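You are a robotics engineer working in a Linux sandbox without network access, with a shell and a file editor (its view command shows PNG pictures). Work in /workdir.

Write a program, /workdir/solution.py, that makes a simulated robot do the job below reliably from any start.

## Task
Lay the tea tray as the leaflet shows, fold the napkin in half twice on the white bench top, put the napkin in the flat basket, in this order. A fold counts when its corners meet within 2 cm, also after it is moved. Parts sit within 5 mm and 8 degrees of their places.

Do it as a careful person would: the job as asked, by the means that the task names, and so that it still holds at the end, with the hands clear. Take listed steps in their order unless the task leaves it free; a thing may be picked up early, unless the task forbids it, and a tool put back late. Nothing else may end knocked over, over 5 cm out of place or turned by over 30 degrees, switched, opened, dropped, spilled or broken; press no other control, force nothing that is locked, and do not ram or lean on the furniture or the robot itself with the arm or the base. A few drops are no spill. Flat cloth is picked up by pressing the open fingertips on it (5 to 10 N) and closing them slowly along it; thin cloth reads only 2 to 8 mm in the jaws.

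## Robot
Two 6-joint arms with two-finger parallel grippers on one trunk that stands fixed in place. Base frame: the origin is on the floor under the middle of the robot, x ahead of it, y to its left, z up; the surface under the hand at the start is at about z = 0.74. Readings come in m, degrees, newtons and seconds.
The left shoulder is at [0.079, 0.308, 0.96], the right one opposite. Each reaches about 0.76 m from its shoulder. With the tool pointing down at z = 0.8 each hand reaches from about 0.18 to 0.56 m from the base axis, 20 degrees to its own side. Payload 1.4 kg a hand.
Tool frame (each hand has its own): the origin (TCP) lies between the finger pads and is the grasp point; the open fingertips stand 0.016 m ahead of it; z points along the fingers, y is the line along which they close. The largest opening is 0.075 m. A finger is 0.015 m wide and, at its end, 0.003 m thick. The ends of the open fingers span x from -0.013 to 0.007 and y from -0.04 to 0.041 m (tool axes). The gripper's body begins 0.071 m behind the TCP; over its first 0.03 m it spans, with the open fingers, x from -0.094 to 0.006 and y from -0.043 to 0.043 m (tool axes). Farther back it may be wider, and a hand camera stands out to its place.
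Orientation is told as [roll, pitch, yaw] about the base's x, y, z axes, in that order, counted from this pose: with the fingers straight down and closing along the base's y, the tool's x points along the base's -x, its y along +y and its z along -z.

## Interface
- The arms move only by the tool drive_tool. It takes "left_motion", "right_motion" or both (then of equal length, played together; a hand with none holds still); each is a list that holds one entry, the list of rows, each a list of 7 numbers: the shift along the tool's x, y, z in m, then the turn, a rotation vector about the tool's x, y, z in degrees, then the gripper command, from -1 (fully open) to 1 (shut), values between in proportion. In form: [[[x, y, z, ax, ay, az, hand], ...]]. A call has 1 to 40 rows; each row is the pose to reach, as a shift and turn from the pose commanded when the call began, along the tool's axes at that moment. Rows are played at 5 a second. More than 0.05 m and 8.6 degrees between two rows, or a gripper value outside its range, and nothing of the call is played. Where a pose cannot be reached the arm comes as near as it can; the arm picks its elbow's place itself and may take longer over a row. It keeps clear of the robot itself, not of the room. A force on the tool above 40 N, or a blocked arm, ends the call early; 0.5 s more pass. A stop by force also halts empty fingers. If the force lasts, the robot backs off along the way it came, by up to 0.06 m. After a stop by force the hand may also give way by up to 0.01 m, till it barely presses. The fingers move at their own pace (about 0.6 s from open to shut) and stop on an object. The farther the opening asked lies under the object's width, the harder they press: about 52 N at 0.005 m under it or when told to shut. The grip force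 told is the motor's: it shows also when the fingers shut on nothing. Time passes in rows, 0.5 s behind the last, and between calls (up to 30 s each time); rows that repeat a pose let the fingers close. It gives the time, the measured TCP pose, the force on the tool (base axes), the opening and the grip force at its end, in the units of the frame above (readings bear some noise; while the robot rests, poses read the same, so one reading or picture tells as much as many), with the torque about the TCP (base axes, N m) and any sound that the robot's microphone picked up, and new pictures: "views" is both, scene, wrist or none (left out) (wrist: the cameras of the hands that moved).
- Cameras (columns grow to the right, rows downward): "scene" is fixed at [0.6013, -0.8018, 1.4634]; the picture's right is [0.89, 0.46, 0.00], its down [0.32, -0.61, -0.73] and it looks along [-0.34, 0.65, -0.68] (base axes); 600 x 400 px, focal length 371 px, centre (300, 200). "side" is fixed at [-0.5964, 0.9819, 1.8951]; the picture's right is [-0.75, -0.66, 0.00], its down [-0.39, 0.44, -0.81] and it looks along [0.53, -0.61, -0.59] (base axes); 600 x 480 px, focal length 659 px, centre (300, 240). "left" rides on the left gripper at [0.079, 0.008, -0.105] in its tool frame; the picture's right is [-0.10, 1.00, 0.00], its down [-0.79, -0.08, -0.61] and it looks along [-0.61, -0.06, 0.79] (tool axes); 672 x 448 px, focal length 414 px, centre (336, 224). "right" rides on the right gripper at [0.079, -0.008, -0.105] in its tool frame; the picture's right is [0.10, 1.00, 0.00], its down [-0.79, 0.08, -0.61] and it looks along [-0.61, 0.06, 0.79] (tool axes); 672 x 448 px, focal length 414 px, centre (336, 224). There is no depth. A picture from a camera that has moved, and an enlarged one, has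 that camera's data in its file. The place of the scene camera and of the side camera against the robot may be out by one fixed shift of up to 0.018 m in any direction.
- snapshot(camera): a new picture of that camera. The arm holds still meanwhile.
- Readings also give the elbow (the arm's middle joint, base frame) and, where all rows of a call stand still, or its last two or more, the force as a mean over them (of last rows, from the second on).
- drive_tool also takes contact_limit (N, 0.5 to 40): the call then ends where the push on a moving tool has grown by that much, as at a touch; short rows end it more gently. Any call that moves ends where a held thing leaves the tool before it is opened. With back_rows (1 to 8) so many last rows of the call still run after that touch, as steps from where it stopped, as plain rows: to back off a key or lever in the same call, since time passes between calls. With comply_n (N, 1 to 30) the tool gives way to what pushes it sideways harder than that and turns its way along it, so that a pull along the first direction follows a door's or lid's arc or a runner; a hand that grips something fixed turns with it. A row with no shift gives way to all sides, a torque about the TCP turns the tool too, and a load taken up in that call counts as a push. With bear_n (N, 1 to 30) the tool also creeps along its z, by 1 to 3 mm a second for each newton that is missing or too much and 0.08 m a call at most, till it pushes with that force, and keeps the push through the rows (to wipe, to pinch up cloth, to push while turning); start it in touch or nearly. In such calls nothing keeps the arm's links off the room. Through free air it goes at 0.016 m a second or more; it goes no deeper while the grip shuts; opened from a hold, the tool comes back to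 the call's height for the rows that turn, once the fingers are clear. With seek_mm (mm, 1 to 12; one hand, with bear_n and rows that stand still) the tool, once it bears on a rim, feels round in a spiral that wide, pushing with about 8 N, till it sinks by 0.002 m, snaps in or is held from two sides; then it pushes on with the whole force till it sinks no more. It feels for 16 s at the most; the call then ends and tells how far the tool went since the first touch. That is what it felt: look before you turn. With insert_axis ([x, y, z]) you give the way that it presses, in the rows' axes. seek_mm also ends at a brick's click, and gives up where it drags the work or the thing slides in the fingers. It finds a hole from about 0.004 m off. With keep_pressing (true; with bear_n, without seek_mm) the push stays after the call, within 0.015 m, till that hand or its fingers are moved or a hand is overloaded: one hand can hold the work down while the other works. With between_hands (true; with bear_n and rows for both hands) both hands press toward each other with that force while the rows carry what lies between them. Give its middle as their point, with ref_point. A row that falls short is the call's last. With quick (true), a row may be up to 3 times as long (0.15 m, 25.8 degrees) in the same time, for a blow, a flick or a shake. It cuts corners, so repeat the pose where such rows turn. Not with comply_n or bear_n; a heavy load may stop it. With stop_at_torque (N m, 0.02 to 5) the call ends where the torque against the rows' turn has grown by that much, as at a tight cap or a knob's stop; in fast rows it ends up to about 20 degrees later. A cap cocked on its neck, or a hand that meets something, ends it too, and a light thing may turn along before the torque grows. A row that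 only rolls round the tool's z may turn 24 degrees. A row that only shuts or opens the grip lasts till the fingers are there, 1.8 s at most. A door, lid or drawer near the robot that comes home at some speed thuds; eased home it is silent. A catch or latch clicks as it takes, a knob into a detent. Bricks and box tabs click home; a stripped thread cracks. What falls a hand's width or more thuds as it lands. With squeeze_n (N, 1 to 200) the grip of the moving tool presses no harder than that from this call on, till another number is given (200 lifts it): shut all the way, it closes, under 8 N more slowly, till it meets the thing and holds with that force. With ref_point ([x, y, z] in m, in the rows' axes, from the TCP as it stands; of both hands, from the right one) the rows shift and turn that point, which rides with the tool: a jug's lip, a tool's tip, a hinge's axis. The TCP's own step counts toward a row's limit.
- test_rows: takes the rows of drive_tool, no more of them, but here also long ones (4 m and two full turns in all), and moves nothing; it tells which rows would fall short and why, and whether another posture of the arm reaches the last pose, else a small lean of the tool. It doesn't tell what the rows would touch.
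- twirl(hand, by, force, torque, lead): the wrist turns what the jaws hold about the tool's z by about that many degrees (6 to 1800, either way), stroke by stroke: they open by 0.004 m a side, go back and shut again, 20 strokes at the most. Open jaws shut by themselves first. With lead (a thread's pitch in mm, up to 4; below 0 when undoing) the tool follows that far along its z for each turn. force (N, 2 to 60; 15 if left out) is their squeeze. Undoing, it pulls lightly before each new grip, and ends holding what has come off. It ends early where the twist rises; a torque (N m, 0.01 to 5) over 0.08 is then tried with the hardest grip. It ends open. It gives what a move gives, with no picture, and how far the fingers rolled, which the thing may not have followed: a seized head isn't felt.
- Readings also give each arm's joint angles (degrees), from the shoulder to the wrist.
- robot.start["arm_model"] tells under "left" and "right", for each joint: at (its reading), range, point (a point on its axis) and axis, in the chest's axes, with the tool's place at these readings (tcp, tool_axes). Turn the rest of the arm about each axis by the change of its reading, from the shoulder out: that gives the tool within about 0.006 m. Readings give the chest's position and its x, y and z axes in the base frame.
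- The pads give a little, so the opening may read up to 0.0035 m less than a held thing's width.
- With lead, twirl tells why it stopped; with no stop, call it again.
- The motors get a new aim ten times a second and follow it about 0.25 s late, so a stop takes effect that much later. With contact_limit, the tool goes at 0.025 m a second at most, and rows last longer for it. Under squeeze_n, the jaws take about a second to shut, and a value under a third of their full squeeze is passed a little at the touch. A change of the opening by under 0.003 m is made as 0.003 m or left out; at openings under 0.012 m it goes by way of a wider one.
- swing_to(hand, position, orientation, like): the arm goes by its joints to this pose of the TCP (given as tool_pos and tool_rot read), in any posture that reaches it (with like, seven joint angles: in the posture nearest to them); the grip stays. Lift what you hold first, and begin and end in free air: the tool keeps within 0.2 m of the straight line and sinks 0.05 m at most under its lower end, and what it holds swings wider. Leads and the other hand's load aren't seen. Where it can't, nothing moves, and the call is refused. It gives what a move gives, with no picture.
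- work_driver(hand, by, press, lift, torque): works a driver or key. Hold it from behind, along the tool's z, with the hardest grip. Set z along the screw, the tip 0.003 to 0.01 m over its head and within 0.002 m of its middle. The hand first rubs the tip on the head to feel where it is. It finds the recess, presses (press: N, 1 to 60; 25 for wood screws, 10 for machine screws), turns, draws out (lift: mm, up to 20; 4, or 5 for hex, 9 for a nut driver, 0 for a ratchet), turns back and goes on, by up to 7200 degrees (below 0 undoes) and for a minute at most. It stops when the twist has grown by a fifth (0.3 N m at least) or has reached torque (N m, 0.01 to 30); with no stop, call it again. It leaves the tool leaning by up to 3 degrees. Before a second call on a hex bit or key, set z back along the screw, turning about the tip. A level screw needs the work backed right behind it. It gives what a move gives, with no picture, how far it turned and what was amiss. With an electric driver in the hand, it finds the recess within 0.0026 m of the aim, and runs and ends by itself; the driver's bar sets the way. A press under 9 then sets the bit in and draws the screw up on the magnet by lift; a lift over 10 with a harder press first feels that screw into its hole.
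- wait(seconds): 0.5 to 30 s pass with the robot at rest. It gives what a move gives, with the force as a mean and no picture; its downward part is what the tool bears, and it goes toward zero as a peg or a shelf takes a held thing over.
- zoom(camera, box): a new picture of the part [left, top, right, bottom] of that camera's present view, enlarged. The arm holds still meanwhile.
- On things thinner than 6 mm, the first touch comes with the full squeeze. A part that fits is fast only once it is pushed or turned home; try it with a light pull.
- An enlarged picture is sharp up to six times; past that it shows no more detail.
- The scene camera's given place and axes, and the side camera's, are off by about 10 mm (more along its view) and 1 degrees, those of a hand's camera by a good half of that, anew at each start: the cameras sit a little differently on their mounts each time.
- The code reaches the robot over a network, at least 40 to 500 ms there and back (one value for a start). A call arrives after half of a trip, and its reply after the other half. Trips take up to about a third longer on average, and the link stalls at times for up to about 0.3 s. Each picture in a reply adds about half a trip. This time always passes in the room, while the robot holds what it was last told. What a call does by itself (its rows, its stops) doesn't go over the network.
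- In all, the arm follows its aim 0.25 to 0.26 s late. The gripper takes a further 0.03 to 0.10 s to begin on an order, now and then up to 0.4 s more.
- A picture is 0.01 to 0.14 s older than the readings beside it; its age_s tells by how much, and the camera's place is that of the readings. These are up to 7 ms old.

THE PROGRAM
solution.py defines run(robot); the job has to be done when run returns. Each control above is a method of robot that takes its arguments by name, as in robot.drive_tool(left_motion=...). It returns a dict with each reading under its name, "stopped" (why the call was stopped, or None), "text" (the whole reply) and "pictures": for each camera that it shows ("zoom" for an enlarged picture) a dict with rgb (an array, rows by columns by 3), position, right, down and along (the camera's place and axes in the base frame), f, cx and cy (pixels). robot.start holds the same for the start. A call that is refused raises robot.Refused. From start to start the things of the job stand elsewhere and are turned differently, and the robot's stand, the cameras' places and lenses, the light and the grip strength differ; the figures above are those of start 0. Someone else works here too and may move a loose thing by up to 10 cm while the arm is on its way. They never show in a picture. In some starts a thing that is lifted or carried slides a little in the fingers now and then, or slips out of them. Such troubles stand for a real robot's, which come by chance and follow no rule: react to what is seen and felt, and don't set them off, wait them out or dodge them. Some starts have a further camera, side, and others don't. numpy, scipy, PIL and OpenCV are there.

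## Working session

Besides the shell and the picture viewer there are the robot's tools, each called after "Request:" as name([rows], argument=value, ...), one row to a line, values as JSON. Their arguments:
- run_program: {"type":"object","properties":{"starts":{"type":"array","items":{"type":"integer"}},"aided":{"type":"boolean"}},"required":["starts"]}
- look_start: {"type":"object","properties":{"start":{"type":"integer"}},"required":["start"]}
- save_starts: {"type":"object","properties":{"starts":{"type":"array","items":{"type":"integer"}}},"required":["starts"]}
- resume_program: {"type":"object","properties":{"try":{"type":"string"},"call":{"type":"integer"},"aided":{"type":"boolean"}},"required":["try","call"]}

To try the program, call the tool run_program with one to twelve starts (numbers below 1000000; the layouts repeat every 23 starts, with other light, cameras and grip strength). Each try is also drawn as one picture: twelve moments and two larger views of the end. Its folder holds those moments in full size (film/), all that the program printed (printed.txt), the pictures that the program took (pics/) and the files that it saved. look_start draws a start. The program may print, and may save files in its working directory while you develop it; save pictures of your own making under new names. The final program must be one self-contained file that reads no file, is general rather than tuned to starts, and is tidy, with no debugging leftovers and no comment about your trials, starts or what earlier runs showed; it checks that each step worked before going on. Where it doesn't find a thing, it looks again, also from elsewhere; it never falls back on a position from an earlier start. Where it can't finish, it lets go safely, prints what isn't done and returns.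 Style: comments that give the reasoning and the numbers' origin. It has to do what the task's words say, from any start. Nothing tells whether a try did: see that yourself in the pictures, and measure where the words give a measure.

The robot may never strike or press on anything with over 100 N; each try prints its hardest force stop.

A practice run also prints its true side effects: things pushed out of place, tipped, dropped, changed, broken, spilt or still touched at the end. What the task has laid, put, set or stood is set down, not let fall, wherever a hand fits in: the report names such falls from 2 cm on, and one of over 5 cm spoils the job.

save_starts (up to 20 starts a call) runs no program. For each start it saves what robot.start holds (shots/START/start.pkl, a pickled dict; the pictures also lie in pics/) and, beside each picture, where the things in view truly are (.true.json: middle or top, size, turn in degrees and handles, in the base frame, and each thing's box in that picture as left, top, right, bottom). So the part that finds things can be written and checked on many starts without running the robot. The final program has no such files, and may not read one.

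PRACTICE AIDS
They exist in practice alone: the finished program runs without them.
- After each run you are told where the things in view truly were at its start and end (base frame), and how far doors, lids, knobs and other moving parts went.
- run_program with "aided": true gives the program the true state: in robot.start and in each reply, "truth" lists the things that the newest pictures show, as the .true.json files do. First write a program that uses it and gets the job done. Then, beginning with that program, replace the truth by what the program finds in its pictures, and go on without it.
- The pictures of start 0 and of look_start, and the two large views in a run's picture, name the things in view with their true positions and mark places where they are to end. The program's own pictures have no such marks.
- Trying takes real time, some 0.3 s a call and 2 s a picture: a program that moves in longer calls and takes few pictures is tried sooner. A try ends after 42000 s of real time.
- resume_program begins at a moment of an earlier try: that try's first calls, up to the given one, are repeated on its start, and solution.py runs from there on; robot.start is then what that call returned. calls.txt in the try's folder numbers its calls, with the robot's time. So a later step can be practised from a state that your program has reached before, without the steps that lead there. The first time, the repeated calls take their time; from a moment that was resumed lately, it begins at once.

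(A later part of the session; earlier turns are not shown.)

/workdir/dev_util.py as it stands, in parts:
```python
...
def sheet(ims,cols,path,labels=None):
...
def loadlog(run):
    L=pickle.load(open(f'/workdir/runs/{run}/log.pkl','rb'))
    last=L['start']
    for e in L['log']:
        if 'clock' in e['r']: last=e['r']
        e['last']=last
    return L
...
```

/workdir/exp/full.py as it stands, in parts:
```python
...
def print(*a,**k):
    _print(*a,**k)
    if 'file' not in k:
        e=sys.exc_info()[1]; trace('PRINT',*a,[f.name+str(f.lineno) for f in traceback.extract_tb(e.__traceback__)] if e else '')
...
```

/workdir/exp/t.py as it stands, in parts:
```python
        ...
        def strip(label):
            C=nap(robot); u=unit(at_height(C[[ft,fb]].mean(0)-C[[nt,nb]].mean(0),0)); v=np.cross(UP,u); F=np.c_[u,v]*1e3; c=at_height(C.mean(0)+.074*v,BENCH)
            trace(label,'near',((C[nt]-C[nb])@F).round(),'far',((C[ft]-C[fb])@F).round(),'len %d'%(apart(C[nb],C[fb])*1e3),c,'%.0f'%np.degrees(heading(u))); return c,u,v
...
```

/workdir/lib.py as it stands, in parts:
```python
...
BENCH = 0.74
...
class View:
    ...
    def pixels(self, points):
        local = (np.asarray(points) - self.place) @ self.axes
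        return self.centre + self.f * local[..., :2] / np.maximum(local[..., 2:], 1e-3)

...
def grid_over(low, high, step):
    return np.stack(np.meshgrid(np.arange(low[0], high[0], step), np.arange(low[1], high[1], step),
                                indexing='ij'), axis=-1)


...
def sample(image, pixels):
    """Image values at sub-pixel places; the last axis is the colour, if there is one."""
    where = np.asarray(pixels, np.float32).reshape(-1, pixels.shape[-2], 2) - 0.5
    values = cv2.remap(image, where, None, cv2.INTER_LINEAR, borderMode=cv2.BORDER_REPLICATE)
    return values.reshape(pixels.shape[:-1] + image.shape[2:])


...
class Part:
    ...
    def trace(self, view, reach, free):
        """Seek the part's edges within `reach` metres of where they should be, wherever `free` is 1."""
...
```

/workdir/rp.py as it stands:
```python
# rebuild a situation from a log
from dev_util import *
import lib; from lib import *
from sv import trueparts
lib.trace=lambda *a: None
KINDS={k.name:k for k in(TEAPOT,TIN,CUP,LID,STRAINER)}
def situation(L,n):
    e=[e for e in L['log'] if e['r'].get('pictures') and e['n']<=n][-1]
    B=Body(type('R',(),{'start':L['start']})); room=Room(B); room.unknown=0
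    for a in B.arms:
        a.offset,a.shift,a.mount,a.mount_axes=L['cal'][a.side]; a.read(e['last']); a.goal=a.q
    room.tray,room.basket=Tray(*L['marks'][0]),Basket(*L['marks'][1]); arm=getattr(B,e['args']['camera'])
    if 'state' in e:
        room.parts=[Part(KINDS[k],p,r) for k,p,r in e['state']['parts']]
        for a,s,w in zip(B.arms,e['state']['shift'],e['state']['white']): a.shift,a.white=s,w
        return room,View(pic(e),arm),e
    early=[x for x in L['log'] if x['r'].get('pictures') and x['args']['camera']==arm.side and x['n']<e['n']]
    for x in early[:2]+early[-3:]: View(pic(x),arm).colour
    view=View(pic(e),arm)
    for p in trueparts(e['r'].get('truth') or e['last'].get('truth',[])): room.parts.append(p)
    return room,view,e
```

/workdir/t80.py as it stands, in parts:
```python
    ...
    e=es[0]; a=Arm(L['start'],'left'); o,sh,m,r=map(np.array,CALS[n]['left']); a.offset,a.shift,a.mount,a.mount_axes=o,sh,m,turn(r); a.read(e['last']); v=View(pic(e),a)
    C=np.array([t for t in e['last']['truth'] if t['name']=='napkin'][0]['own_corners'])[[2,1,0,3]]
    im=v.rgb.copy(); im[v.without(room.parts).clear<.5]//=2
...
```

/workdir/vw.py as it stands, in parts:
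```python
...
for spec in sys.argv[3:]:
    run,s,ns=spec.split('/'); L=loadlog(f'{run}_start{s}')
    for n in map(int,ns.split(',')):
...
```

View /workdir/v/a.png

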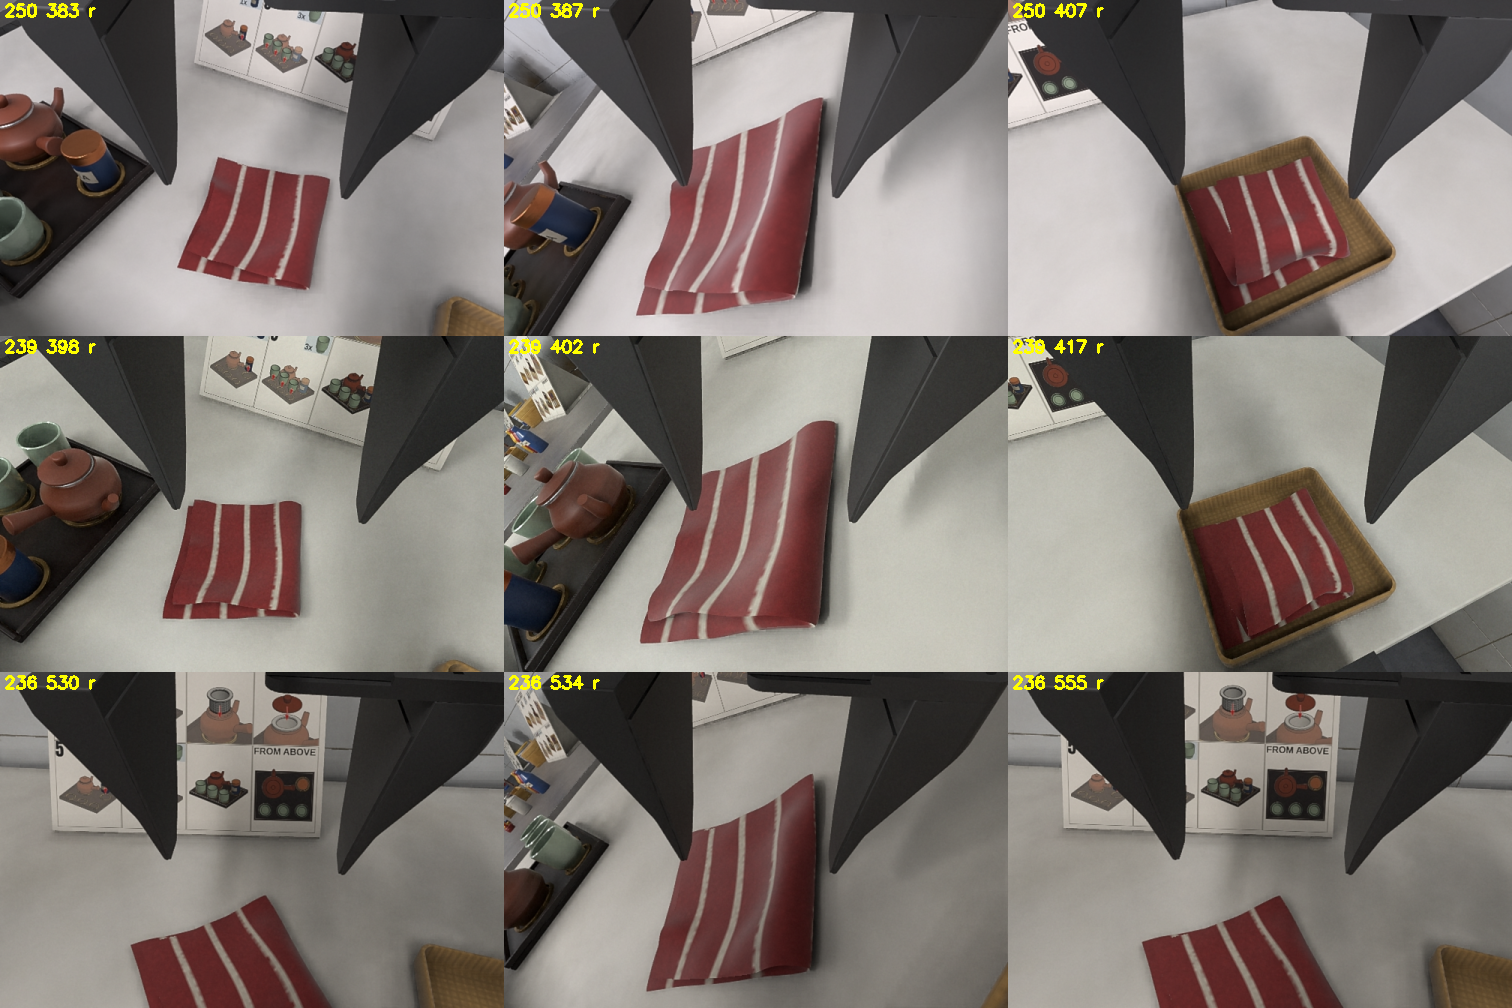

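```bash
cd /workdir; cat > t102.py <<'E'
import sys
from rp import *
# top-down rectified views of the napkin with true corners
ims=[];lab=[]
for spec in sys.argv[2:]:
    run,s,ns=spec.split('/'); L=loadlog(f'{run}_start{s}')
    for n in map(int,ns.split(',')):
        room,view,e=situation(L,n)
        T=[t for t in (e['r'].get('truth') or e['last'].get('truth',[])) if t['name']=='napkin']
        c=np.array(T[0]['centre'] if 'centre' in T[0] else T[0]['top']); z=BENCH+.008
        g=grid_over([-.125,-.125],[.125,.125],.0005)[::-1,::-1]+c[:2]
        px=view.pixels(np.insert(g,2,z,axis=-1)); im=sample(view.rgb,px).copy()
        im=np.clip(im*1.25,0,255).astype(np.uint8)
        C=np.array(T[0]['own_corners'])[[2,1,0,3]]
        for k,p in enumerate(C):
            q=(int(250-(p[1]-c[1])*2000),int(250-(p[0]-c[0])*2000)); cv2.circle(im,q,2,(0,255,255),-1); cv2.putText(im,str(k+1),(q[0]+2,q[1]-3),0,.4,(0,0,255),1)
        ims.append(im); lab.append(f'{s} {e["n"]}')
sheet(ims,int(sys.argv[1]),'v/a.png',lab)
E
cat src/*.py > lib.py; python3 t102.py 4 044/250/383,407 044/239/398,417 044/230/383,406 044/232/516,542
```

```text
(no output)
```

View /workdir/v/a.png

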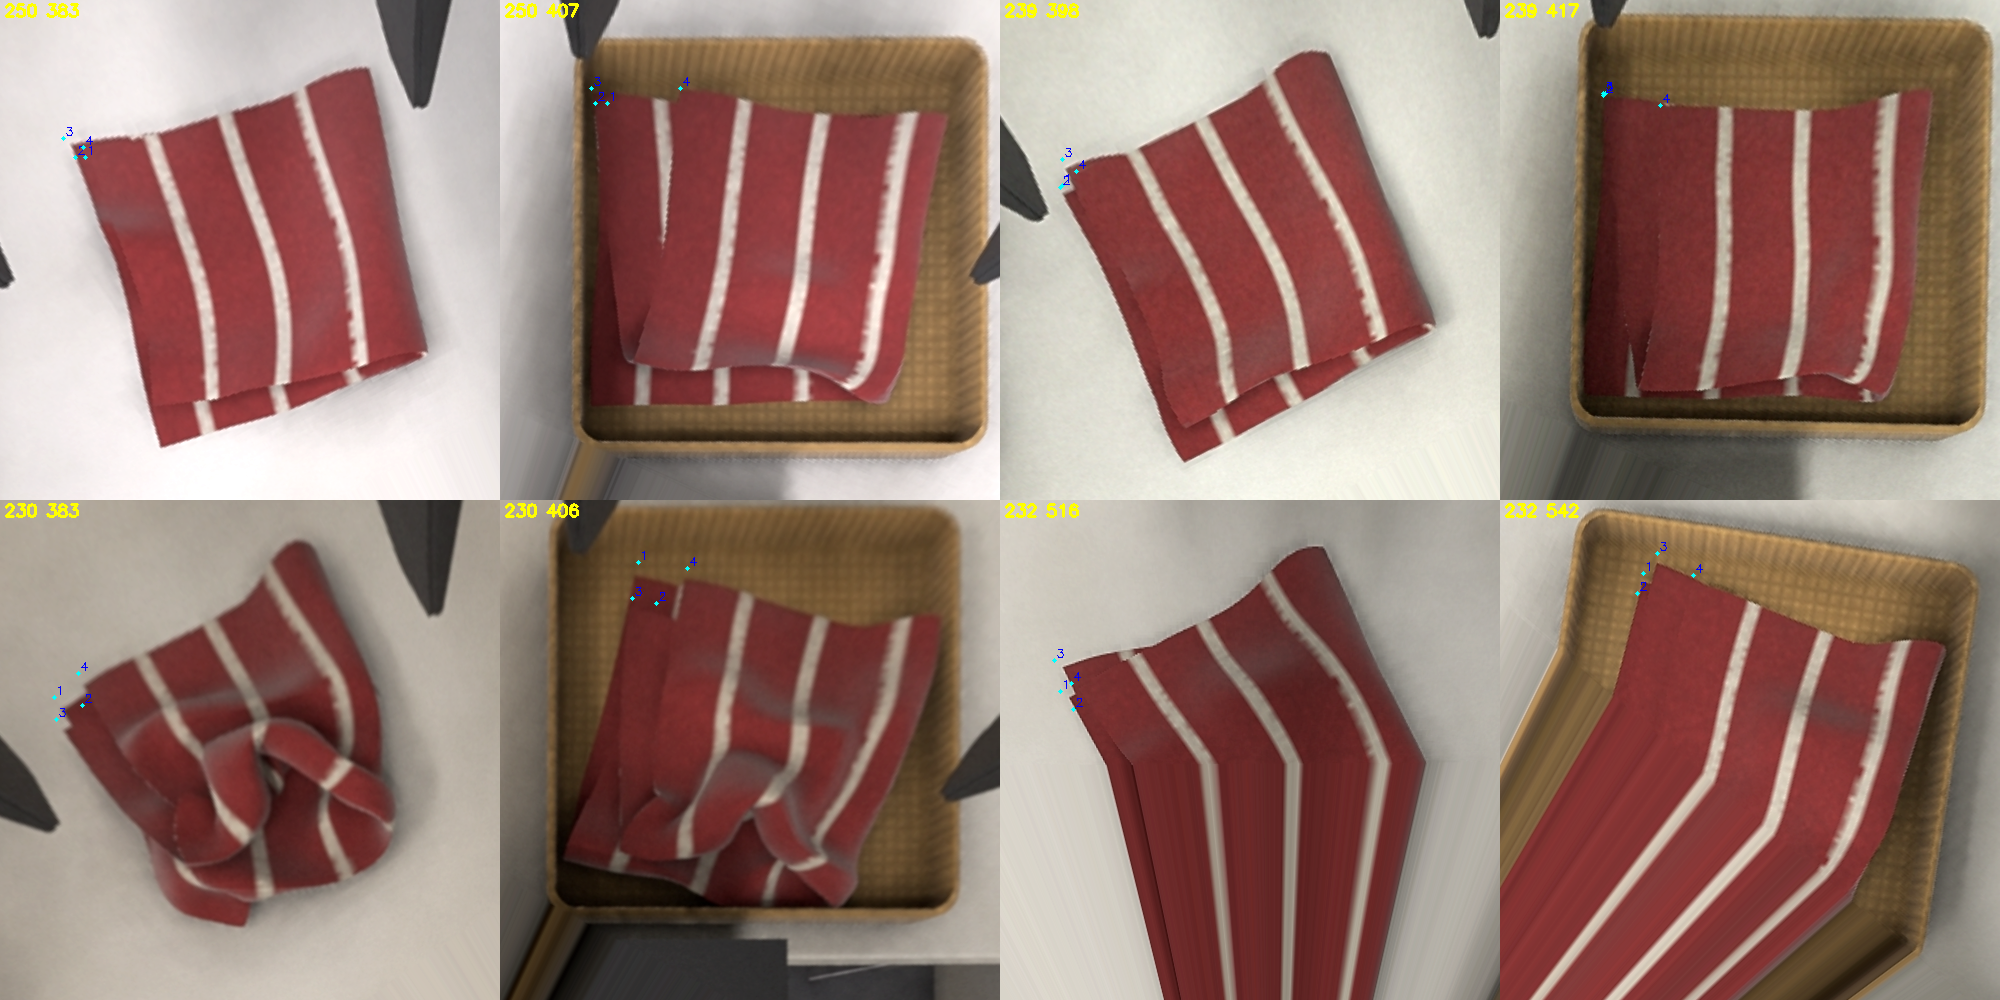

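```bash
cd /workdir; cat exp/zc.py | head -80; echo ------; cat exp/zd.py
```

```text
USE='100 101 102 103 104 106 107 108 109 111 112 21'.split()
VAR=[(20,.064,22,74),(38,.052,18,74),(38,.06,23,74),(30,.056,20,35)]
def choose(k):
    global DEPTH,PACKET_GAP,ALONG,LEAN
    LEAN,PACKET_GAP,DEPTH,ALONG=VAR[k%4]; trace('VARIANT',k%4,*VAR[k%4])
@guarded
def run(robot,room,n):
    i=USE.index(n) if n in USE else 0; choose(i)
    robot.tag='flat'; cloth=find_napkin(room,at_height(nap(robot).mean(0),BENCH),BENCH+.001); robot.tag=''; PICS[0]=False
    strip=first_fold(room,cloth)
    robot.tag='strip'; cloth=find_napkin(room,strip.at(152,74),BENCH+.005); robot.tag=''; seen=cloth.near_left(strip.way); probe('strip',seen)
    spot=lay_spot(room)
    packet=second_fold(room,seen,spot); PICS[0]=True; right=room.body.right
    for k in range(3):
        choose(i+k)
        robot.tag='packetview'; cloth=find_napkin(room,packet.at(76,74),BENCH+.006); robot.tag=''; packet=cloth.near_left(packet.way); trace('size',np.round(cloth.size,3))
        if k==2: break
        crease=packet.local(cloth.hem(packet.at(100,ALONG),packet.u))[0]; probe('packet',packet,crease)
        stages=plan_stow(Planner(room),packet,crease=crease).stages
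        if not stages: trace('no plan'); continue
        grip=stages[0][0]; trace('tilt',round(np.degrees(grip.tilt)))
        try: take_crease(room,grip,PACKET_GAP)
        except Trouble as e: trace(e)
        probe('gripped',packet)
        up=grip.shifted(.04*UP)._replace(lean=rad(40)); move(room,[[up]],.008); probe('down',packet)
        end=grip.shifted(.009*UP+.012*packet.u)._replace(lean=rad(25)); move(room,[[up.shifted(.01*packet.u)],[end]],.008)
        let_go(room,[end],.04); move(room,[raised([right.pinch],.03)]); probe('done',packet)
    stow(room,cloth,packet.way); room.park(room.body.right); probe('basket',basket_sheet(room)); picture('basket',room.basket.place)
    robot.tag='basketview'; list(looks_at(room,room.basket.place,[0],0,.36))
------
USE='100 101 102 103 104 106 107 108 109 111 112 21'.split()
# pin, lean, gap, start depth, end depth, along
VAR=[(1,35,.075,10,10,40),(1,35,.075,6,16,40),(0,35,.064,-30,12,40),(1,48,.064,13,14,40)]
def choose(k):
    global PIN,LEAN,PACKET_GAP,START,BITE_DEPTH,BITE_ALONG
    PIN,LEAN,PACKET_GAP,START,BITE_DEPTH,BITE_ALONG=VAR[k%len(VAR)]; trace('VARIANT',k%len(VAR),*VAR[k%len(VAR)])
def short_of(pinch,by): return pinch.opened(PACKET_GAP).shifted(-by*flat(pinch.way))
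def scoop_company(pinch):
    beside=short_of(pinch,max(BITE_DEPTH+20,BITE_DEPTH-START)/1e3)
    return [short_of(pinch,(BITE_DEPTH-START)/1e3),beside,beside.shifted(.04*UP)]
def plan_stow(planner, packet, limit=np.inf, crease=152):
    (left,right), way_in, leeway = planner.gauges, lane(planner.room), ((), (-10, 10), (10, 20, -10, -20), ())
    pin=Station(packet.pinch(left,40,72,4,-90,30,0,0),((15,-15,30,-30),(-10,10),(),()),.07,lambda p:raised([p],.04))
    grip = packet.pinch(right, crease - BITE_DEPTH, BITE_ALONG, 1, 90, LEAN, 0, 90)
    stages = [[pin,Station(grip, ((), (), (10, -10, -20), ()), PACKET_GAP, scoop_company)],
                [Station(packet.pinch(right, crease - BITE_DEPTH + 8, BITE_ALONG, 22, 90, 35, 0, 90), leeway)]]
    stages += [[Station(way_in.pinch(right, 0, v, z, SLANT, lean, 0, 90), leeway)] for v, z, lean in INTO_BASKET]
    return planner.arrange(stages, limit)
def take_packet(room,packet,pin,grip):
    left,right=room.body.arms
    start,beside,above=scoop_company(grip)
    if PIN: room.park(right); hover(room,pin.shifted(.04*UP),.07)
    else: room.park(left)
    hover(room,above,PACKET_GAP)
    LOG[0].tag='above'; check_unmoved(room,right); LOG[0].tag=''
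    move(room,[raised([beside],.008)]); room.body.settle([right],.001,3)
    move(room,[raised([beside],-.007)]*2,.004); feel_bench(right,beside.tips[2]-grip.tips[2])
    move(room,[raised([beside],.005),raised([start],.002)],.005); room.body.settle([right],.001,2)
    probe('entry',packet); picture('slid',None,right)
    if PIN:
        move(room,[raised([pin],.012),raised([pin],-.004)],.005); press(room,[pin._replace(tips=at_height(pin.tips,BENCH))],7); probe('down',packet); trace('pin force',np.round(left.force,1))
    change_jaws(room,[grip.opened(.012)],.012); probe('low',packet); picture('closing',None,right)
    shut(room,[grip]); probe('gripped',packet); picture('shut',None,right)
    if PIN:
        move(room,[raised([pin],.04)],.008); room.park(left)
@guarded
def run(robot,room,n):
    i=USE.index(n) if n in USE else 0; choose(i); PICS[0]=False; TRUST[0]=1e9; right=room.body.right
    room.napkin=Sheet(at_height(nap(robot).mean(0),BENCH),0.)
    globals()['was_moved']=lambda room,thing:False
    fold_napkin(room)
    for k in range(3):
        packet=room.cloth.near_left(room.napkin.way)
        crease=packet.local(room.cloth.hem(packet.at(100,BITE_ALONG),packet.u))[0]; probe('packet',packet,crease)
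        plan=plan_stow(Planner(room),packet,crease=crease); stages=plan.stages
        if not stages: trace('no plan'); return
        pin,grip=stages[0]; trace('cost',round(plan.cost,1),'pin',np.degrees([pin.way-packet.way,pin.lean]).round(),'tilt',round(np.degrees(grip.tilt)))
        take_packet(room,packet,pin,grip)
        if k==2: break
        move(room,stages[1:2],.008); up=stages[1][0].shifted(.025*UP+.015*packet.u); move(room,[[up]],.008); probe('in',packet)
        end=grip.shifted(.009*UP+.02*packet.u)._replace(lean=rad(25)); move(room,[[end]],.008)
        let_go(room,[end],.04); move(room,[raised([right.pinch],.03)]); probe('done',packet)
        find_napkin(room,BENCH+.005)
    move(room,stages[1:2],.008); move(room,stages[2:3],.01); probe('entry',basket_sheet(room))
    move(room,stages[3:-1]); move(room,stages[-1:],.008); probe('in',basket_sheet(room)); let_go(room,stages[-1],.04)
    room.park(right); probe('basket',basket_sheet(room)); robot.tag='basketview'; list(looks_at(room,room.basket.place,[0],0,.36))
```

```bash
cd /workdir; cat > t103.py <<'E'
import glob,re,sys,numpy as np
for run in sys.argv[1:]:
  for d in sorted(glob.glob(f'runs/{run}_start*')):
    print('==',d)
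    for l in open(d+'/trace.txt'):
        w=l.split()
        if len(w)>1 and w[1] in('VAR','packet','gripped','entry','in','dragged','drawn2','lifted','GAVE','cycle','released','pulled','grip2') : print('  ',l.strip()[:130])
E
python3 t103.py 040 | head -150
```

```text
== runs/040_start100
   79 packet [3,0,-2] [0,-2,-1] [-5,5,0] [3,-3,2] at [13,155,3] MAX 11 74.9 75.1 152
   90 gripped [2,0,-2] [-3,-2,-2] [-9,5,-1] [10,-2,4] at [5,131,3] MAX 20 74.9 2.5
   99 packet [0,-1,-2] [-4,-3,-2] [-7,6,-1] [12,-3,4] at [21,154,3] MAX 21 74.9 74.5 151
   111 gripped [0,-1,-1] [-5,-3,-1] [-9,5,0] [13,-2,3] at [15,151,2] MAX 23 74.9 2.5
   120 packet [1,-1,-1] [-6,-3,-1] [-9,5,-1] [14,-1,3] at [19,154,2] MAX 24 74.9 75.1 154
   133 gripped [2,-1,-1] [-6,-3,-1] [-11,5,-1] [14,-1,3] at [14,151,2] MAX 25 74.9 2.5
   136 entry [-1,-2,-1] [-4,5,-1] [4,11,-1] [1,-14,3] at [60,248,2] MAX 25 74.9 2.5
   139 in [-3,4,-1] [-4,4,0] [4,9,0] [3,-17,2] at [59,74,6] MAX 26 74.9 2.5
== runs/040_start101
   76 packet [3,-5,-1] [-4,-4,-1] [-4,8,-1] [5,1,2] at [10,158,2] MAX 14 75.0 75.0 153
   88 gripped [3,-5,-1] [-4,-4,-1] [-4,8,-1] [5,1,2] at [1,161,2] MAX 14 75.0 0.0
   97 packet [3,-5,-1] [-5,-4,-1] [-3,8,-1] [5,2,2] at [12,159,2] MAX 14 75.0 75.0 152
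   111 gripped [3,-5,-1] [-5,-4,-1] [-3,8,-1] [5,2,2] at [-4,163,2] MAX 14 75.0 0.0
   120 packet [3,-5,-1] [-4,-5,-1] [-4,8,-1] [5,2,2] at [12,158,2] MAX 14 75.0 75.0 151
   131 GAVE UP the right hand has not got hold of the napkin ['run2499', 'run2535', 'stow2409', 'take_crease2117', 'check_cloth2053']
== runs/040_start102
   80 packet [5,-4,-1] [-1,-5,0] [-4,10,-1] [0,0,2] at [14,160,2] MAX 16 75.0 74.7 150
   90 gripped [0,-5,-1] [-6,-5,-1] [-9,8,-1] [15,2,3] at [2,159,2] MAX 25 75.0 2.7
   98 packet [-2,-3,-1] [-6,-5,-1] [-8,7,-1] [16,1,3] at [17,162,2] MAX 24 75.0 74.4 158
   110 gripped [-2,-2,-1] [-6,-2,-1] [-10,4,0] [18,-1,2] at [10,149,2] MAX 28 75.0 2.1
   118 packet [-1,4,-1] [-6,3,-1] [-8,-1,0] [15,-7,3] at [21,154,2] MAX 24 75.0 75.0 174
   128 gripped [-4,4,-1] [-8,3,-1] [-11,-1,0] [23,-5,2] at [23,153,2] MAX 33 75.0 1.8
   131 entry [4,3,-1] [4,7,-1] [-1,11,0] [-8,-22,2] at [94,244,2] MAX 33 75.0 1.8
   134 in [2,7,-5] [1,7,3] [-4,7,12] [2,-22,-11] at [75,82,19] MAX 37 75.0 1.8
== runs/040_start103
   76 packet [1,-3,-1] [-4,-2,0] [-2,6,0] [5,-1,2] at [12,154,2] MAX 10 74.9 74.9 149
   88 gripped [1,0,-2] [-3,2,-1] [-4,4,1] [6,-6,2] at [9,155,3] MAX 13 74.9 2.7
   96 packet [1,2,-1] [-4,3,0] [-5,2,0] [8,-7,2] at [16,154,2] MAX 16 74.9 74.9 167
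   108 gripped [-2,3,-2] [-7,4,-1] [-6,1,1] [15,-7,2] at [11,152,3] MAX 24 74.9 2.0
   118 packet [-3,2,-1] [-7,3,0] [-8,1,0] [18,-6,2] at [26,147,2] MAX 27 74.9 74.9 170
   132 gripped [-3,2,-1] [-8,3,0] [-9,0,0] [20,-5,2] at [21,147,2] MAX 30 74.9 2.0
   135 entry [2,4,-1] [4,8,0] [0,9,0] [-7,-21,2] at [76,242,2] MAX 31 74.9 2.0
   138 in [1,6,-3] [1,6,6] [-3,7,9] [2,-18,-13] at [49,87,23] MAX 33 74.9 2.0
== runs/040_start104
   77 packet [4,-5,-1] [1,-3,0] [-7,6,0] [2,2,2] at [13,162,2] MAX 15 75.1 75.1 152
   92 gripped [4,-1,-1] [-2,-1,0] [-11,5,0] [9,-3,2] at [9,154,2] MAX 21 75.1 2.5
   101 packet [3,-1,-1] [-2,-1,0] [-11,6,0] [10,-4,2] at [14,156,2] MAX 22 75.1 75.1 150
   113 gripped [2,-1,-1] [-3,-1,0] [-11,5,0] [12,-4,2] at [11,153,2] MAX 25 75.1 2.3
   122 packet [1,-1,-1] [-4,-1,0] [-12,5,0] [14,-3,2] at [15,155,2] MAX 27 75.1 74.9 153
   133 gripped [2,-2,-1] [-4,-1,0] [-11,5,0] [14,-2,2] at [11,155,2] MAX 26 75.1 2.3
   136 entry [-1,-1,-1] [-1,4,0] [3,11,0] [-1,-14,2] at [69,249,2] MAX 26 75.1 2.3
   139 in [-3,3,-2] [-3,5,-1] [4,10,0] [2,-17,2] at [63,75,7] MAX 27 75.1 2.3
== runs/040_start106
   78 packet [5,2,-1] [2,0,-1] [-8,2,-1] [0,-4,2] at [9,156,2] MAX 13 74.9 74.6 147
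   92 gripped [2,1,-1] [-1,-1,-1] [-7,5,0] [6,-4,2] at [8,154,2] MAX 16 74.9 2.6
   101 packet [0,-3,-1] [-3,-4,-1] [-4,8,-1] [7,-1,2] at [18,159,2] MAX 15 74.9 74.6 149
   114 gripped [-1,-3,-1] [-4,-4,-1] [-6,8,-1] [10,-1,2] at [11,154,2] MAX 18 74.9 2.6
   123 packet [-1,-4,-1] [-5,-5,-1] [-7,8,-1] [13,1,2] at [20,167,2] MAX 21 74.9 74.9 140
   134 gripped [-1,0,-1] [-4,-1,-1] [-7,5,0] [12,-3,2] at [18,162,2] MAX 20 74.9 3.0
   137 entry [0,1,-1] [-1,4,-1] [4,7,0] [-3,-12,3] at [198,192,2] MAX 20 74.9 2.6
   140 in [2,2,-1] [1,4,-1] [1,7,0] [-4,-12,3] at [90,50,6] MAX 19 74.9 2.6
== runs/040_start107
   77 packet [5,-5,-1] [-4,0,-1] [-5,8,-1] [3,-3,2] at [14,156,2] MAX 16 75.0 75.0 162
   89 gripped [2,-3,-1] [-7,0,0] [-7,5,0] [11,-1,2] at [15,154,2] MAX 19 75.0 2.2
   97 packet [0,-3,-1] [-7,0,0] [-6,5,0] [12,-2,2] at [19,156,2] MAX 19 75.0 75.0 166
   106 gripped [-1,-1,-1] [-7,2,0] [-5,3,0] [13,-3,2] at [20,154,2] MAX 20 75.0 2.3
   117 packet [-1,-1,-1] [-8,1,0] [-4,3,0] [13,-3,2] at [17,155,2] MAX 20 75.0 75.0 161
   130 gripped [-2,-1,-2] [-9,1,-1] [-5,3,-1] [16,-3,3] at [13,153,3] MAX 25 75.0 2.3
   133 entry [0,3,-1] [1,9,0] [3,4,0] [-5,-16,2] at [83,244,2] MAX 25 75.0 2.3
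   136 in [-3,11,-2] [-3,11,1] [7,-2,-1] [0,-20,1] at [77,80,7] MAX 31 75.0 2.4
== runs/040_start108
   78 packet [7,-6,-1] [1,-3,-1] [-5,11,0] [-2,-1,1] at [16,159,2] MAX 21 74.7 75.0 150
   89 gripped [7,1,-1] [1,3,0] [-6,5,0] [-2,-8,1] at [14,151,2] MAX 14 74.7 2.7
   98 packet [9,1,-1] [2,3,0] [-7,4,0] [-4,-8,1] at [11,155,2] MAX 15 74.7 74.6 147
   112 gripped [5,2,-1] [-1,3,0] [-10,3,0] [5,-8,2] at [13,151,2] MAX 19 74.7 12.0
   121 packet [6,2,-1] [0,4,0] [-11,3,0] [5,-9,2] at [18,157,2] MAX 20 74.7 75.0 152
   134 gripped [5,3,-1] [-1,4,0] [-11,2,0] [7,-9,2] at [18,157,2] MAX 21 74.7 11.7
   137 entry [2,-6,-1] [4,0,0] [4,11,0] [-9,-6,2] at [103,224,2] MAX 21 74.7 11.6
   140 in [7,-7,-1] [7,-1,0] [-3,15,-1] [-12,-7,2] at [82,68,6] MAX 25 74.7 11.6
== runs/040_start109
   74 packet [-2,-9,-1] [-5,-4,0] [1,10,-1] [6,2,1] at [8,158,2] MAX 19 74.9 74.9 151
   84 gripped [-8,-1,-1] [-10,2,0] [2,5,0] [17,-6,2] at [1,147,2] MAX 28 74.9 2.4
   93 packet [-10,0,-2] [-12,3,0] [4,4,0] [17,-7,1] at [24,153,3] MAX 30 74.9 74.9 166
   105 gripped [-9,0,-2] [-11,3,0] [5,4,0] [15,-7,1] at [21,152,3] MAX 28 74.9 2.9
   114 packet [-9,0,-2] [-12,3,0] [6,5,0] [14,-8,1] at [19,152,3] MAX 28 74.9 74.9 166
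   126 gripped [-8,5,-2] [-11,8,-1] [5,4,1] [14,-18,2] at [11,137,3] MAX 35 74.9 7.4
   129 entry [5,9,-2] [8,11,-1] [3,-8,1] [-15,-13,2] at [72,257,3] MAX 33 74.9 4.3
   132 in [4,11,-2] [6,13,0] [4,-10,0] [-13,-13,1] at [77,76,7] MAX 32 74.9 4.3
== runs/040_start111
   81 packet [4,-2,-1] [-3,-1,-1] [-4,5,0] [4,-2,2] at [7,156,2] MAX 10 74.9 74.6 152
   91 gripped [1,-3,-1] [-6,-1,-1] [-8,5,0] [14,-1,2] at [-2,156,2] MAX 22 74.9 1.9
   100 packet [0,-4,-1] [-8,-2,-1] [-9,4,0] [17,2,1] at [16,157,2] MAX 26 74.9 74.9 153
   112 gripped [-1,-4,-1] [-8,-2,-1] [-9,5,0] [18,1,1] at [6,158,2] MAX 26 74.9 2.2
   121 packet [-2,-3,-1] [-8,-2,-1] [-9,5,0] [18,0,1] at [18,157,2] MAX 27 74.9 74.4 152
   131 gripped [-1,-1,-2] [-6,2,-1] [-10,1,1] [16,-2,2] at [18,158,3] MAX 25 74.9 2.9
   134 entry [0,0,-1] [2,5,0] [1,9,0] [-3,-15,2] at [190,203,2] MAX 25 74.9 2.6
   137 in [4,4,-1] [4,2,0] [0,9,1] [-8,-14,0] at [93,51,8] MAX 24 74.9 2.9
== runs/040_start112
   88 packet [1,-1,-2] [-1,1,-1] [-4,5,1] [4,-5,2] at [10,156,3] MAX 12 74.8 75.0 153
   98 gripped [-2,0,-2] [-3,1,-1] [-7,3,1] [11,-4,2] at [-1,155,3] MAX 19 74.8 2.1
   107 packet [-3,-1,-2] [-4,1,-1] [-7,3,1] [13,-3,2] at [20,156,3] MAX 20 74.8 75.0 157
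   117 gripped [-2,0,-2] [-4,2,-1] [-6,2,1] [13,-5,2] at [18,157,3] MAX 20 74.8 3.2
   126 packet [-2,0,-1] [-4,2,0] [-7,1,0] [12,-3,2] at [24,155,2] MAX 19 74.8 74.8 159
   140 gripped [-6,0,-2] [-7,1,-1] [-7,2,1] [19,-3,2] at [25,154,3] MAX 26 74.8 2.5
   143 entry [-1,6,-2] [0,9,-1] [1,8,-1] [-1,-23,3] at [83,237,3] MAX 31 74.8 2.7
   146 in [-3,13,-1] [-1,7,0] [2,5,0] [1,-24,2] at [75,61,6] MAX 37 74.8 2.7
== runs/040_start21
   74 packet [-4,-1,-1] [-4,-8,0] [0,10,-1] [7,-1,1] at [19,158,2] MAX 18 74.7 75.0 151
   86 gripped [-5,2,-1] [-6,-4,0] [2,7,0] [9,-6,1] at [22,159,2] MAX 16 74.7 2.5
   95 packet [-4,3,-1] [-4,-4,0] [2,6,0] [7,-5,1] at [24,154,2] MAX 13 74.7 75.0 157
   110 gripped [-16,-1,-1] [-16,-6,2] [9,10,-1] [24,-3,1] at [25,153,2] MAX 40 74.7 2.5
   119 packet [-17,-3,-1] [-19,-9,1] [14,14,-1] [22,-1,1] at [37,160,2] MAX 42 74.7 74.5 155
   131 gripped [-19,-4,-1] [-20,-9,1] [12,13,-1] [27,0,1] at [29,155,2] MAX 48 74.7 3.5
   134 entry [-6,19,-1] [-12,19,1] [15,-12,-1] [3,-26,1] at [67,240,2] MAX 48 74.7 3.0
   137 in [-7,21,-1] [-25,23,2] [21,-13,-1] [12,-31,0] at [64,63,6] MAX 66 74.7 3.0
```

```bash
cd /workdir; cat exp/pinch.py | cut -c1-220 | head -90; grep -n "def carry\|def stow\|closed" exp/r.py exp/s.py exp/fold.py exp/t.py | head -20
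```

```text
def mv(room,robot,stages,*a,**k):
    ok=move_pinches(room,stages,*a,**k)
    if not ok: trace('stopped',[t[:60] for t in robot.extra()])
    return ok
def rep(s,ps): trace(s,*[x for p in ps for x in (p.arm.side[0],int(np.degrees(p.tilt)),((p.arm.tips()-p.tips)@np.c_[np.cross(p.inward,UP),p.inward,UP]*1e3).round(1),'roll %.1f'%np.degrees(np.arcsin(p.arm.pose()[1][:,1]@U
def grab(room,robot,hems,w,arms,gap,tail,force,least,style=4):
    B=room.body
    ps=leaned(room,[pinch_at(a,at_height(h+w*(tail+gap/2),BENCH+.001),w,0.) for a,h in zip(arms,hems)],gap=gap); up=leaned(room,[p.shifted(.05*UP) for p in ps],gap=gap)
    for a in B.arms: room.follow(a,lifted(a,a.goal,.86))
    if len(arms)==1: room.park(B.other(arms[0]))
    for p in up:
        if not room.go(p.arm,p.posture(),gap): raise Trouble('no way to hover')
    def at(dz): return [p.shifted(dz*UP) for p in ps]
    mv(room,robot,[up,at(.012)],.012); B.settle(arms,.001,3); mv(room,robot,[at(.012),at(-.007)],.004)
    goals={a:a.goal for a in arms}; push={a:2. for a in arms}
    def hold(gaps,share=1.,**k):
        sag={a:a.sag for a in arms}; n=len(gaps)
        ok=B.play({a:[goals[a]]*n for a in arms},{a:gaps for a in arms},{a:push[a]*share for a in arms},**k)
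        for a in arms: a.sag=sag[a]
        return ok
    def bear(now):
        hold([now]*4,np.array([.4,.8,1,1]),squeeze_n=200)
        for _ in range(2):
            if all(abs(a.force[2]-force-2)<2 for a in arms): break
            for a in arms: push[a]=np.clip(push[a]+force+2-a.force[2],0,20)
            hold([now]*3)
        rep('press',ps); trace('push',[round(float(v),1) for v in push.values()])
    now=gap
    for _ in range(5):
        bear(now)
        if style=='slow': ok=hold([0],squeeze_n=7) and hold([0,0],squeeze_n=200)
        elif style=='sq': ok=hold([0],squeeze_n=30) and hold([0,0],squeeze_n=200)
        else: ok=hold(np.r_[np.arange(now-style/1e3,0.001,-style/1e3),0,0])
        if ok: break
        now=max(a.gap for a in arms); rep('halt',ps)
    rep('shut',ps); hold([0]*3,np.array([.6,.3,0])); floor={a:a.tips()[2]-.001 for a in arms}
    mv(room,robot,[at(-.007),at(.012)],.004); trace('up',[a.gap for a in arms])
    for a in arms: B.look(a)
    ps=[p._replace(tips=at_height(p.tips,floor[p.arm])) for p in ps]; room.floor=floor
    if min(a.gap for a in arms)<least:
        unpinch(room,robot,at(.012),gap,0,.003); return None
    return at(.012)
def unpinch(room,robot,ps,gap,shift,level):
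    B=room.body; arms=[p.arm for p in ps]; low=[p._replace(tips=at_height(p.tips,room.floor[p.arm]+level)) for p in ps]
    mv(room,robot,[ps,low],.004); gs=np.linspace(.012,gap,int(gap/.006))
    wide=[p.shifted(-shift*gap/2*p.inward) for p in low]
    mv(room,robot,[low,wide],count=len(gs),gaps={a:gs for a in arms})
    mv(room,robot,[wide,[p.shifted(.02*UP) for p in wide],leaned(room,[p.shifted(.07*UP) for p in wide],gap=gap)],.008)
    for a in arms: B.look(a)
def stages(room,ps,offs,origin,u,marks,rolls=(0,)):
    """offs: each hand's offset across u; marks (u,z)"""
    st=[tuple(ps)]; v=np.cross(UP,u)
    for a,z in marks:
        st.append(leaned(room,[p._replace(tips=at_height(origin+a*u+o*v,BENCH+z),yaw=p.yaw+wrapped(heading(u)-heading(p.inward))) for p,o in zip(st[-1],offs)],rad(rolls if z>.02 else [0])))
    return st

def grab2(room,robot,ps,gap=.055,force=8,first=None):
    B=room.body; arms=[p.arm for p in ps]; up=[p.shifted(.05*UP) for p in ps]
    for a in B.arms: room.follow(a,lifted(a,a.goal,.86))
    if len(arms)==1: room.park(B.other(arms[0]))
    order=sorted(up,key=lambda p:-room.gauge(p.arm)(p.posture(),gap))
    if len(arms)>1 and room.gauge(order[0].arm)(order[0].posture(),gap)<.012: room.park(order[1].arm)
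    for p in order:
        if not room.go(p.arm,p.posture(),gap): raise Trouble('no way to hover')
    def at(dz): return [p.shifted(dz*UP) for p in ps]
    mv(room,robot,[up,at(.012)],.012); B.settle(arms,.001,3); mv(room,robot,[at(.012),at(-.007)],.004)
    goals={a:a.goal for a in arms}; push={a:2. for a in arms}
    def hold(gaps,share=1.,**k):
        sag={a:a.sag for a in arms}; n=len(gaps)
        ok=B.play({a:[goals[a]]*n for a in arms},{a:gaps for a in arms},{a:push[a]*share for a in arms},**k)
        for a in arms: a.sag=sag[a]
        return ok
    now=gap
    for _ in range(5):
        hold([now]*4,np.array([.4,.8,1,1]),squeeze_n=200)
        for _ in range(2):
            if all(abs(a.force[2]-force-2)<2 for a in arms): break
            for a in arms: push[a]=np.clip(push[a]+force+2-a.force[2],0,20)
            hold([now]*3)
        if first:
            sag={a:a.sag for a in arms}; B.play({a:[goals[a]] for a in arms},{a:[0 if a is first else now] for a in arms},push,squeeze_n=30); nap(robot,'first')
            for a in arms: a.sag=sag[a]
            first=None
        if hold([0],squeeze_n=30) and hold([0,0],squeeze_n=200): break
        now=max(a.gap for a in arms); rep('halt',ps)
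    rep('shut',ps); hold([0]*3,np.array([.6,.3,0])); room.floor={a:a.tips()[2]-.001 for a in arms}
    mv(room,robot,[at(-.007),at(.012)],.004); trace('up',[a.gap for a in arms])
    return at(.012)

def plan(room,marks,half,gap,least=0):
```

```bash
cd /workdir; for s in 230 232 242 248 251; do echo "== $s"; a=$(grep "===== fold" runs/044_start$s/trace.txt | cut -d' ' -f1); awk -v a=$a '$1>=a' runs/044_start$s/trace.txt | grep -v -E " (slow|gripped|entry|in|basket|LANDMARK|ring|CHECK|=====) " | head -32 | cut -c1-150; done
```

```text
== 230
309 CLOTH [0.306,0.313] [0.379,-0.149,0.74] -2 1.0
309 flat [149,154,1] [145,-150,1] [-158,-151,2] [-153,152,1] 75.0 74.6 124
309 SHEET [0.3,-0.012,0.74] 16 17.4
313 unmoved 306 0.006 [-6.,-6.,0.] 0.002
314 unmoved 436 0.001 [0.,0.,0.] 0.0009
326 pinched [147,130,1] [135,-128,1] [-167,-103,3] [-155,121,1] 2.0 2.0 
331 laid [295,156,1] [281,151,1] [-21,122,1] [-5,131,1] 2.0 2.0 
340 CLOTH [0.156,0.317] [0.412,-0.126,0.74] 18 1.0
342 SHEET [0.32,-0.068,0.74] 32 9.2
342 strip [310,150,1] [294,147,1] [-8,138,1] [9,149,1] 74.6 75.0 
344 unmoved 219 0.005 [-4.,4.,0.] 0.0009
356 fin [307,149,1] [292,147,1] [3,153,39] [13,159,22] 74.6 1.2 
362 corner [307,149,1] [292,147,1] [3,154,39] [13,159,21] seen [6,161,27] off 5
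367 hang [45,152,25] [23,136,44] [11,152,319] [29,157,308] 2.0 1.2 
369 over [-36,141,22] [-53,134,43] [-67,153,321] [-52,157,307] 2.0 1.2 
370 drawn [9,152,1] [28,150,1] [33,151,257] [52,154,245] 2.0 1.2 
371 apex [3,151,2] [15,150,3] [131,151,159] [146,155,146] 2.0 1.2 
373 lower [3,151,1] [13,144,2] [50,148,105] [64,155,91] seen [5,152,0] off 5
374 down [-7,2,-15] [4,-6,-14] [-5,-2,21] [8,6,9] at [6,152,16] MAX 36 2.0 1.0 
377 low [-8,5,-11] [2,-5,-10] [-4,-4,17] [10,5,4] at [3,146,12] MAX 29 2.0 20.3 
383 CLOTH [0.16,0.155] [0.421,-0.084,0.74] 31 1.0
385 packet [-5,5,-1] [4,-7,1] [-11,-5,-1] [12,7,1] at [27,147,2] MAX 25 75.0 75.0 143
387 unmoved 345 0.01 [-6.,3.,0.] 0.0041
406 CLOTH [0.156,0.168] [0.274,-0.456,0.74] -15 1.0
406 PRINT All done. 
== 232
442 CLOTH [0.314,0.308] [0.449,0.053,0.74] 2 1.0
442 flat [152,153,1] [146,-152,1] [-156,-152,2] [-150,152,1] 74.9 74.9 125
442 SHEET [0.3,0.138,0.74] 8 18.9
446 unmoved 438 0.008 [-3.,-8.,0.] 0.0009
447 unmoved 403 0.001 [-1.,1.,0.] 0.0003
456 pinched [149,131,1] [148,-127,1] [-156,-132,2] [-153,122,1] 2.0 2.0 
461 laid [300,152,2] [299,150,1] [-4,150,1] [0,141,2] 2.0 2.0 
468 CLOTH [0.154,0.303] [0.396,0.001,0.74] 8 1.0
470 SHEET [0.32,0.028,0.74] 32 2.5
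470 strip [301,157,2] [299,154,1] [-3,155,1] [0,148,2] 74.9 74.9 
472 unmoved 260 0.004 [-3.,3.,0.] 0.0012
486 fin [297,155,2] [296,152,1] [0,165,23] [10,154,35] 74.9 1.7 
491 corner [297,155,2] [296,152,1] [0,165,23] [11,155,36] seen [-6,162,30] off 11
498 hang [70,150,34] [49,144,37] [15,165,300] [16,147,308] 2.0 1.7 
500 over [-22,139,32] [-34,126,37] [-63,162,311] [-60,145,317] 2.0 1.7 
501 drawn [13,131,1] [5,127,1] [39,161,243] [43,143,250] 2.0 1.7 
502 apex [24,153,1] [24,142,2] [141,162,149] [145,144,155] 2.0 1.7 
504 lower [24,153,1] [25,141,2] [62,161,92] [64,143,98] seen [20,155,0] off 8
505 down [-4,0,-13] [-3,-11,-12] [2,14,10] [4,-4,15] at [25,152,14] MAX 33 2.0 1.7 
508 low [-4,3,-8] [-2,-8,-7] [2,12,5] [4,-7,11] at [23,145,9] MAX 23 2.0 19.8 
516 CLOTH [0.168,0.148] [0.427,-0.005,0.74] 24 1.0
518 packet [-4,-1,-1] [-3,-12,0] [3,14,-1] [4,-1,1] at [21,157,2] MAX 26 74.6 74.9 150
520 unmoved 479 0.002 [0.,0.,0.] 0.0021
542 CLOTH [0.159,0.159] [0.348,-0.273,0.74] -15 1.0
542 PRINT All done. 
== 242
410 CLOTH [0.315,0.308] [0.364,-0.108,0.74] 2 1.0
410 flat [152,154,1] [148,-150,1] [-154,-151,2] [-150,153,1] 75.0 75.0 125
410 SHEET [0.3,-0.01,0.74] 24 20.0
414 unmoved 360 0.009 [-5.,-9.,0.] 0.0016
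415 unmoved 419 0.001 [0.,1.,0.] 0.001
425 pinched [155,130,1] [138,-126,1] [-164,-101,3] [-145,131,1] 2.0 1.6 
430 laid [305,155,1] [275,150,1] [-23,91,1] [4,137,1] 2.0 1.6 
439 CLOTH [0.165,0.327] [0.395,-0.087,0.74] 32 1.0
441 SHEET [0.32,-0.053,0.74] 32 9.4
441 strip [323,143,1] [292,140,1] [-9,111,1] [24,142,1] 75.0 75.0 
441 PRINT Trying again: the hands do not reach the end of the strip. ['work_napkin2682', 'second_fold2580', 'take_end2524']
449 CLOTH [0.165,0.329] [0.394,-0.083,0.74] 32 1.0
451 SHEET [0.32,-0.053,0.74] 32 9.4
451 strip [326,138,1] [295,135,1] [-7,109,1] [27,140,1] 75.0 75.0 
451 PRINT Trying again: the hands do not reach the end of the strip. ['work_napkin2682', 'second_fold2580', 'take_end2524']
459 CLOTH [0.165,0.327] [0.395,-0.083,0.74] 32 1.0
461 SHEET [0.32,-0.053,0.74] 32 9.4
461 strip [326,139,1] [295,136,1] [-7,109,1] [26,139,1] 75.0 75.0 
461 PRINT Trying again: the hands do not reach the end of the strip. ['work_napkin2682', 'second_fold2580', 'take_end2524']
469 CLOTH [0.164,0.328] [0.394,-0.083,0.74] 32 1.0
471 SHEET [0.32,-0.053,0.74] 32 9.4
471 strip [326,139,1] [295,136,1] [-6,109,1] [27,140,1] 75.0 75.0 
471 PRINT Trying again: the hands do not reach the end of the strip. ['work_napkin2682', 'second_fold2580', 'take_end2524']
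479 CLOTH [0.165,0.328] [0.394,-0.082,0.74] 32 1.0
479 PRINT Giving up: four attempts did not do it. ['run2711', 'g2819', 'fold_napkin2697', 'work_napkin2691']
== 248
439 CLOTH [0.312,0.307] [0.415,-0.158,0.74] 1 0.99
439 flat [149,150,1] [143,-154,1] [-159,-153,2] [-153,150,1] 75.0 74.5 124
439 SHEET [0.34,-0.034,0.74] 16 32.9
443 unmoved 346 0.007 [-5.,-7.,0.] 0.0014
444 unmoved 493 0.002 [-1.,2.,0.] 0.0008
454 pinched [147,125,1] [129,-132,1] [-173,-101,2] [-156,122,1] 2.0 2.0 
459 laid [295,145,1] [277,146,1] [-24,115,1] [9,111,2] 2.0 2.0 
468 CLOTH [0.151,0.323] [0.454,-0.141,0.74] 14 1.0
470 SHEET [0.34,-0.11,0.74] 24 14.7
470 strip [304,150,1] [286,150,1] [-13,101,1] [19,98,2] 74.9 75.0 
472 unmoved 184 0.004 [-1.,5.,0.] 0.0006
485 fin [305,151,1] [286,150,1] [8,119,51] [32,106,35] 74.9 1.7 
492 corner [305,151,1] [286,150,1] [10,120,52] [32,106,35] seen [3,126,51] off 23
499 hang [76,-19,1] [35,113,25] [18,130,307] [32,56,152] 1.8 1.7 
501 over [-18,11,1] [-26,90,22] [-65,130,306] [-90,21,146] 1.8 1.7 
502 drawn [-20,7,1] [-22,114,1] [35,128,236] [4,49,90] 1.8 1.7 
503 apex [-13,10,1] [-41,125,1] [139,126,145] [126,82,7] 1.8 1.7 
507 lower [-13,10,1] [-44,126,1] [34,111,92] [122,81,9] seen [-48,132,0] off 66
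508 down [-16,-72,-4] [-54,43,-4] [-47,26,10] [116,3,-1] at [1,80,5] MAX 174 1.8 1.6 
511 low [-17,-78,-7] [-56,41,-7] [-42,36,13] [115,1,0] at [0,86,8] MAX 175 1.7 20.3 
519 CLOTH [0.166,0.202] [0.375,-0.118,0.74] 11 1.0
== 251
414 CLOTH [0.306,0.313] [0.414,-0.045,0.74] -1 1.0
414 flat [149,152,1] [147,-152,1] [-155,-155,2] [-153,148,1] 75.0 74.8 125
414 SHEET [0.32,0.101,0.74] 0 38.7
418 unmoved 429 0.007 [-4.,-7.,0.] 0.0021
419 unmoved 439 0.002 [-3.,2.,0.] 0.0012
429 pinched [151,128,1] [146,-130,1] [-157,-132,2] [-151,123,1] 2.0 2.0 
434 laid [303,154,2] [302,149,1] [-1,157,1] [1,148,2] 2.0 2.0 
441 CLOTH [0.309,0.153] [0.404,-0.051,0.74] 0 1.0
443 SHEET [0.32,-0.03,0.74] 24 12.7
443 strip [302,156,2] [301,151,1] [-2,154,1] [0,146,2] 75.0 75.0 
445 unmoved 191 0.004 [-5.,1.,0.] 0.0009
455 fin [288,153,2] [288,148,1] [-12,121,9] [-3,104,24] 75.0 2.0 
462 corner [288,153,2] [288,148,1] [-12,121,9] [-2,104,25] seen [-14,122,5] off 16
466 PRINT Trying again: the end of the strip has not come up. ['work_napkin2682', 'second_fold2580', 'take_end2532', 'take_corner2505']
478 CLOTH [0.149,0.309] [0.382,-0.04,0.74] 3 1.0
480 SHEET [0.32,-0.03,0.74] 24 12.7
480 strip [288,154,2] [288,149,1] [-12,119,1] [-6,95,2] 75.0 74.5 
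482 unmoved 288 0.009 [-3.,6.,0.] 0.004
493 fin [280,148,2] [279,143,1] [-12,116,30] [17,95,56] 75.0 2.0 
503 PRINT Trying again: the raised corner of the napkin is not to be seen. ['work_napkin2682', 'second_fold2580', 'take_end2532', 'take_corner2502', '
513 CLOTH [0.148,0.307] [0.372,-0.033,0.74] 4 1.0
515 SHEET [0.32,-0.03,0.74] 24 12.7
515 strip [285,147,2] [285,143,1] [-10,129,19] [-2,87,8] 75.0 75.0 
517 unmoved 242 0.005 [-6.,0.,0.] 0.0018
529 fin [279,143,1] [280,138,1] [-12,129,27] [75,65,14] 75.0 2.0 
536 corner [279,143,1] [280,138,1] [-12,129,27] [75,65,14] seen [-9,126,19] off 49
543 hang [25,28,10] [27,76,28] [4,140,307] [51,15,179] 1.4 2.0 
545 over [-60,29,15] [-56,77,32] [-76,149,305] [-28,17,184] 1.4 2.0 
546 drawn [-32,23,1] [-46,74,1] [24,149,240] [49,-3,120] 1.4 2.0 
547 apex [-15,26,1] [-29,72,1] [118,149,136] [162,2,22] 1.4 2.0 
554 lower [-24,25,1] [-50,64,1] [-7,183,80] [105,55,2] seen [-44,191,0] off 146
555 down [-19,-63,-6] [-52,-28,-6] [-42,89,16] [113,2,-5] at [-11,87,7] MAX 178 1.4 2.0 
```

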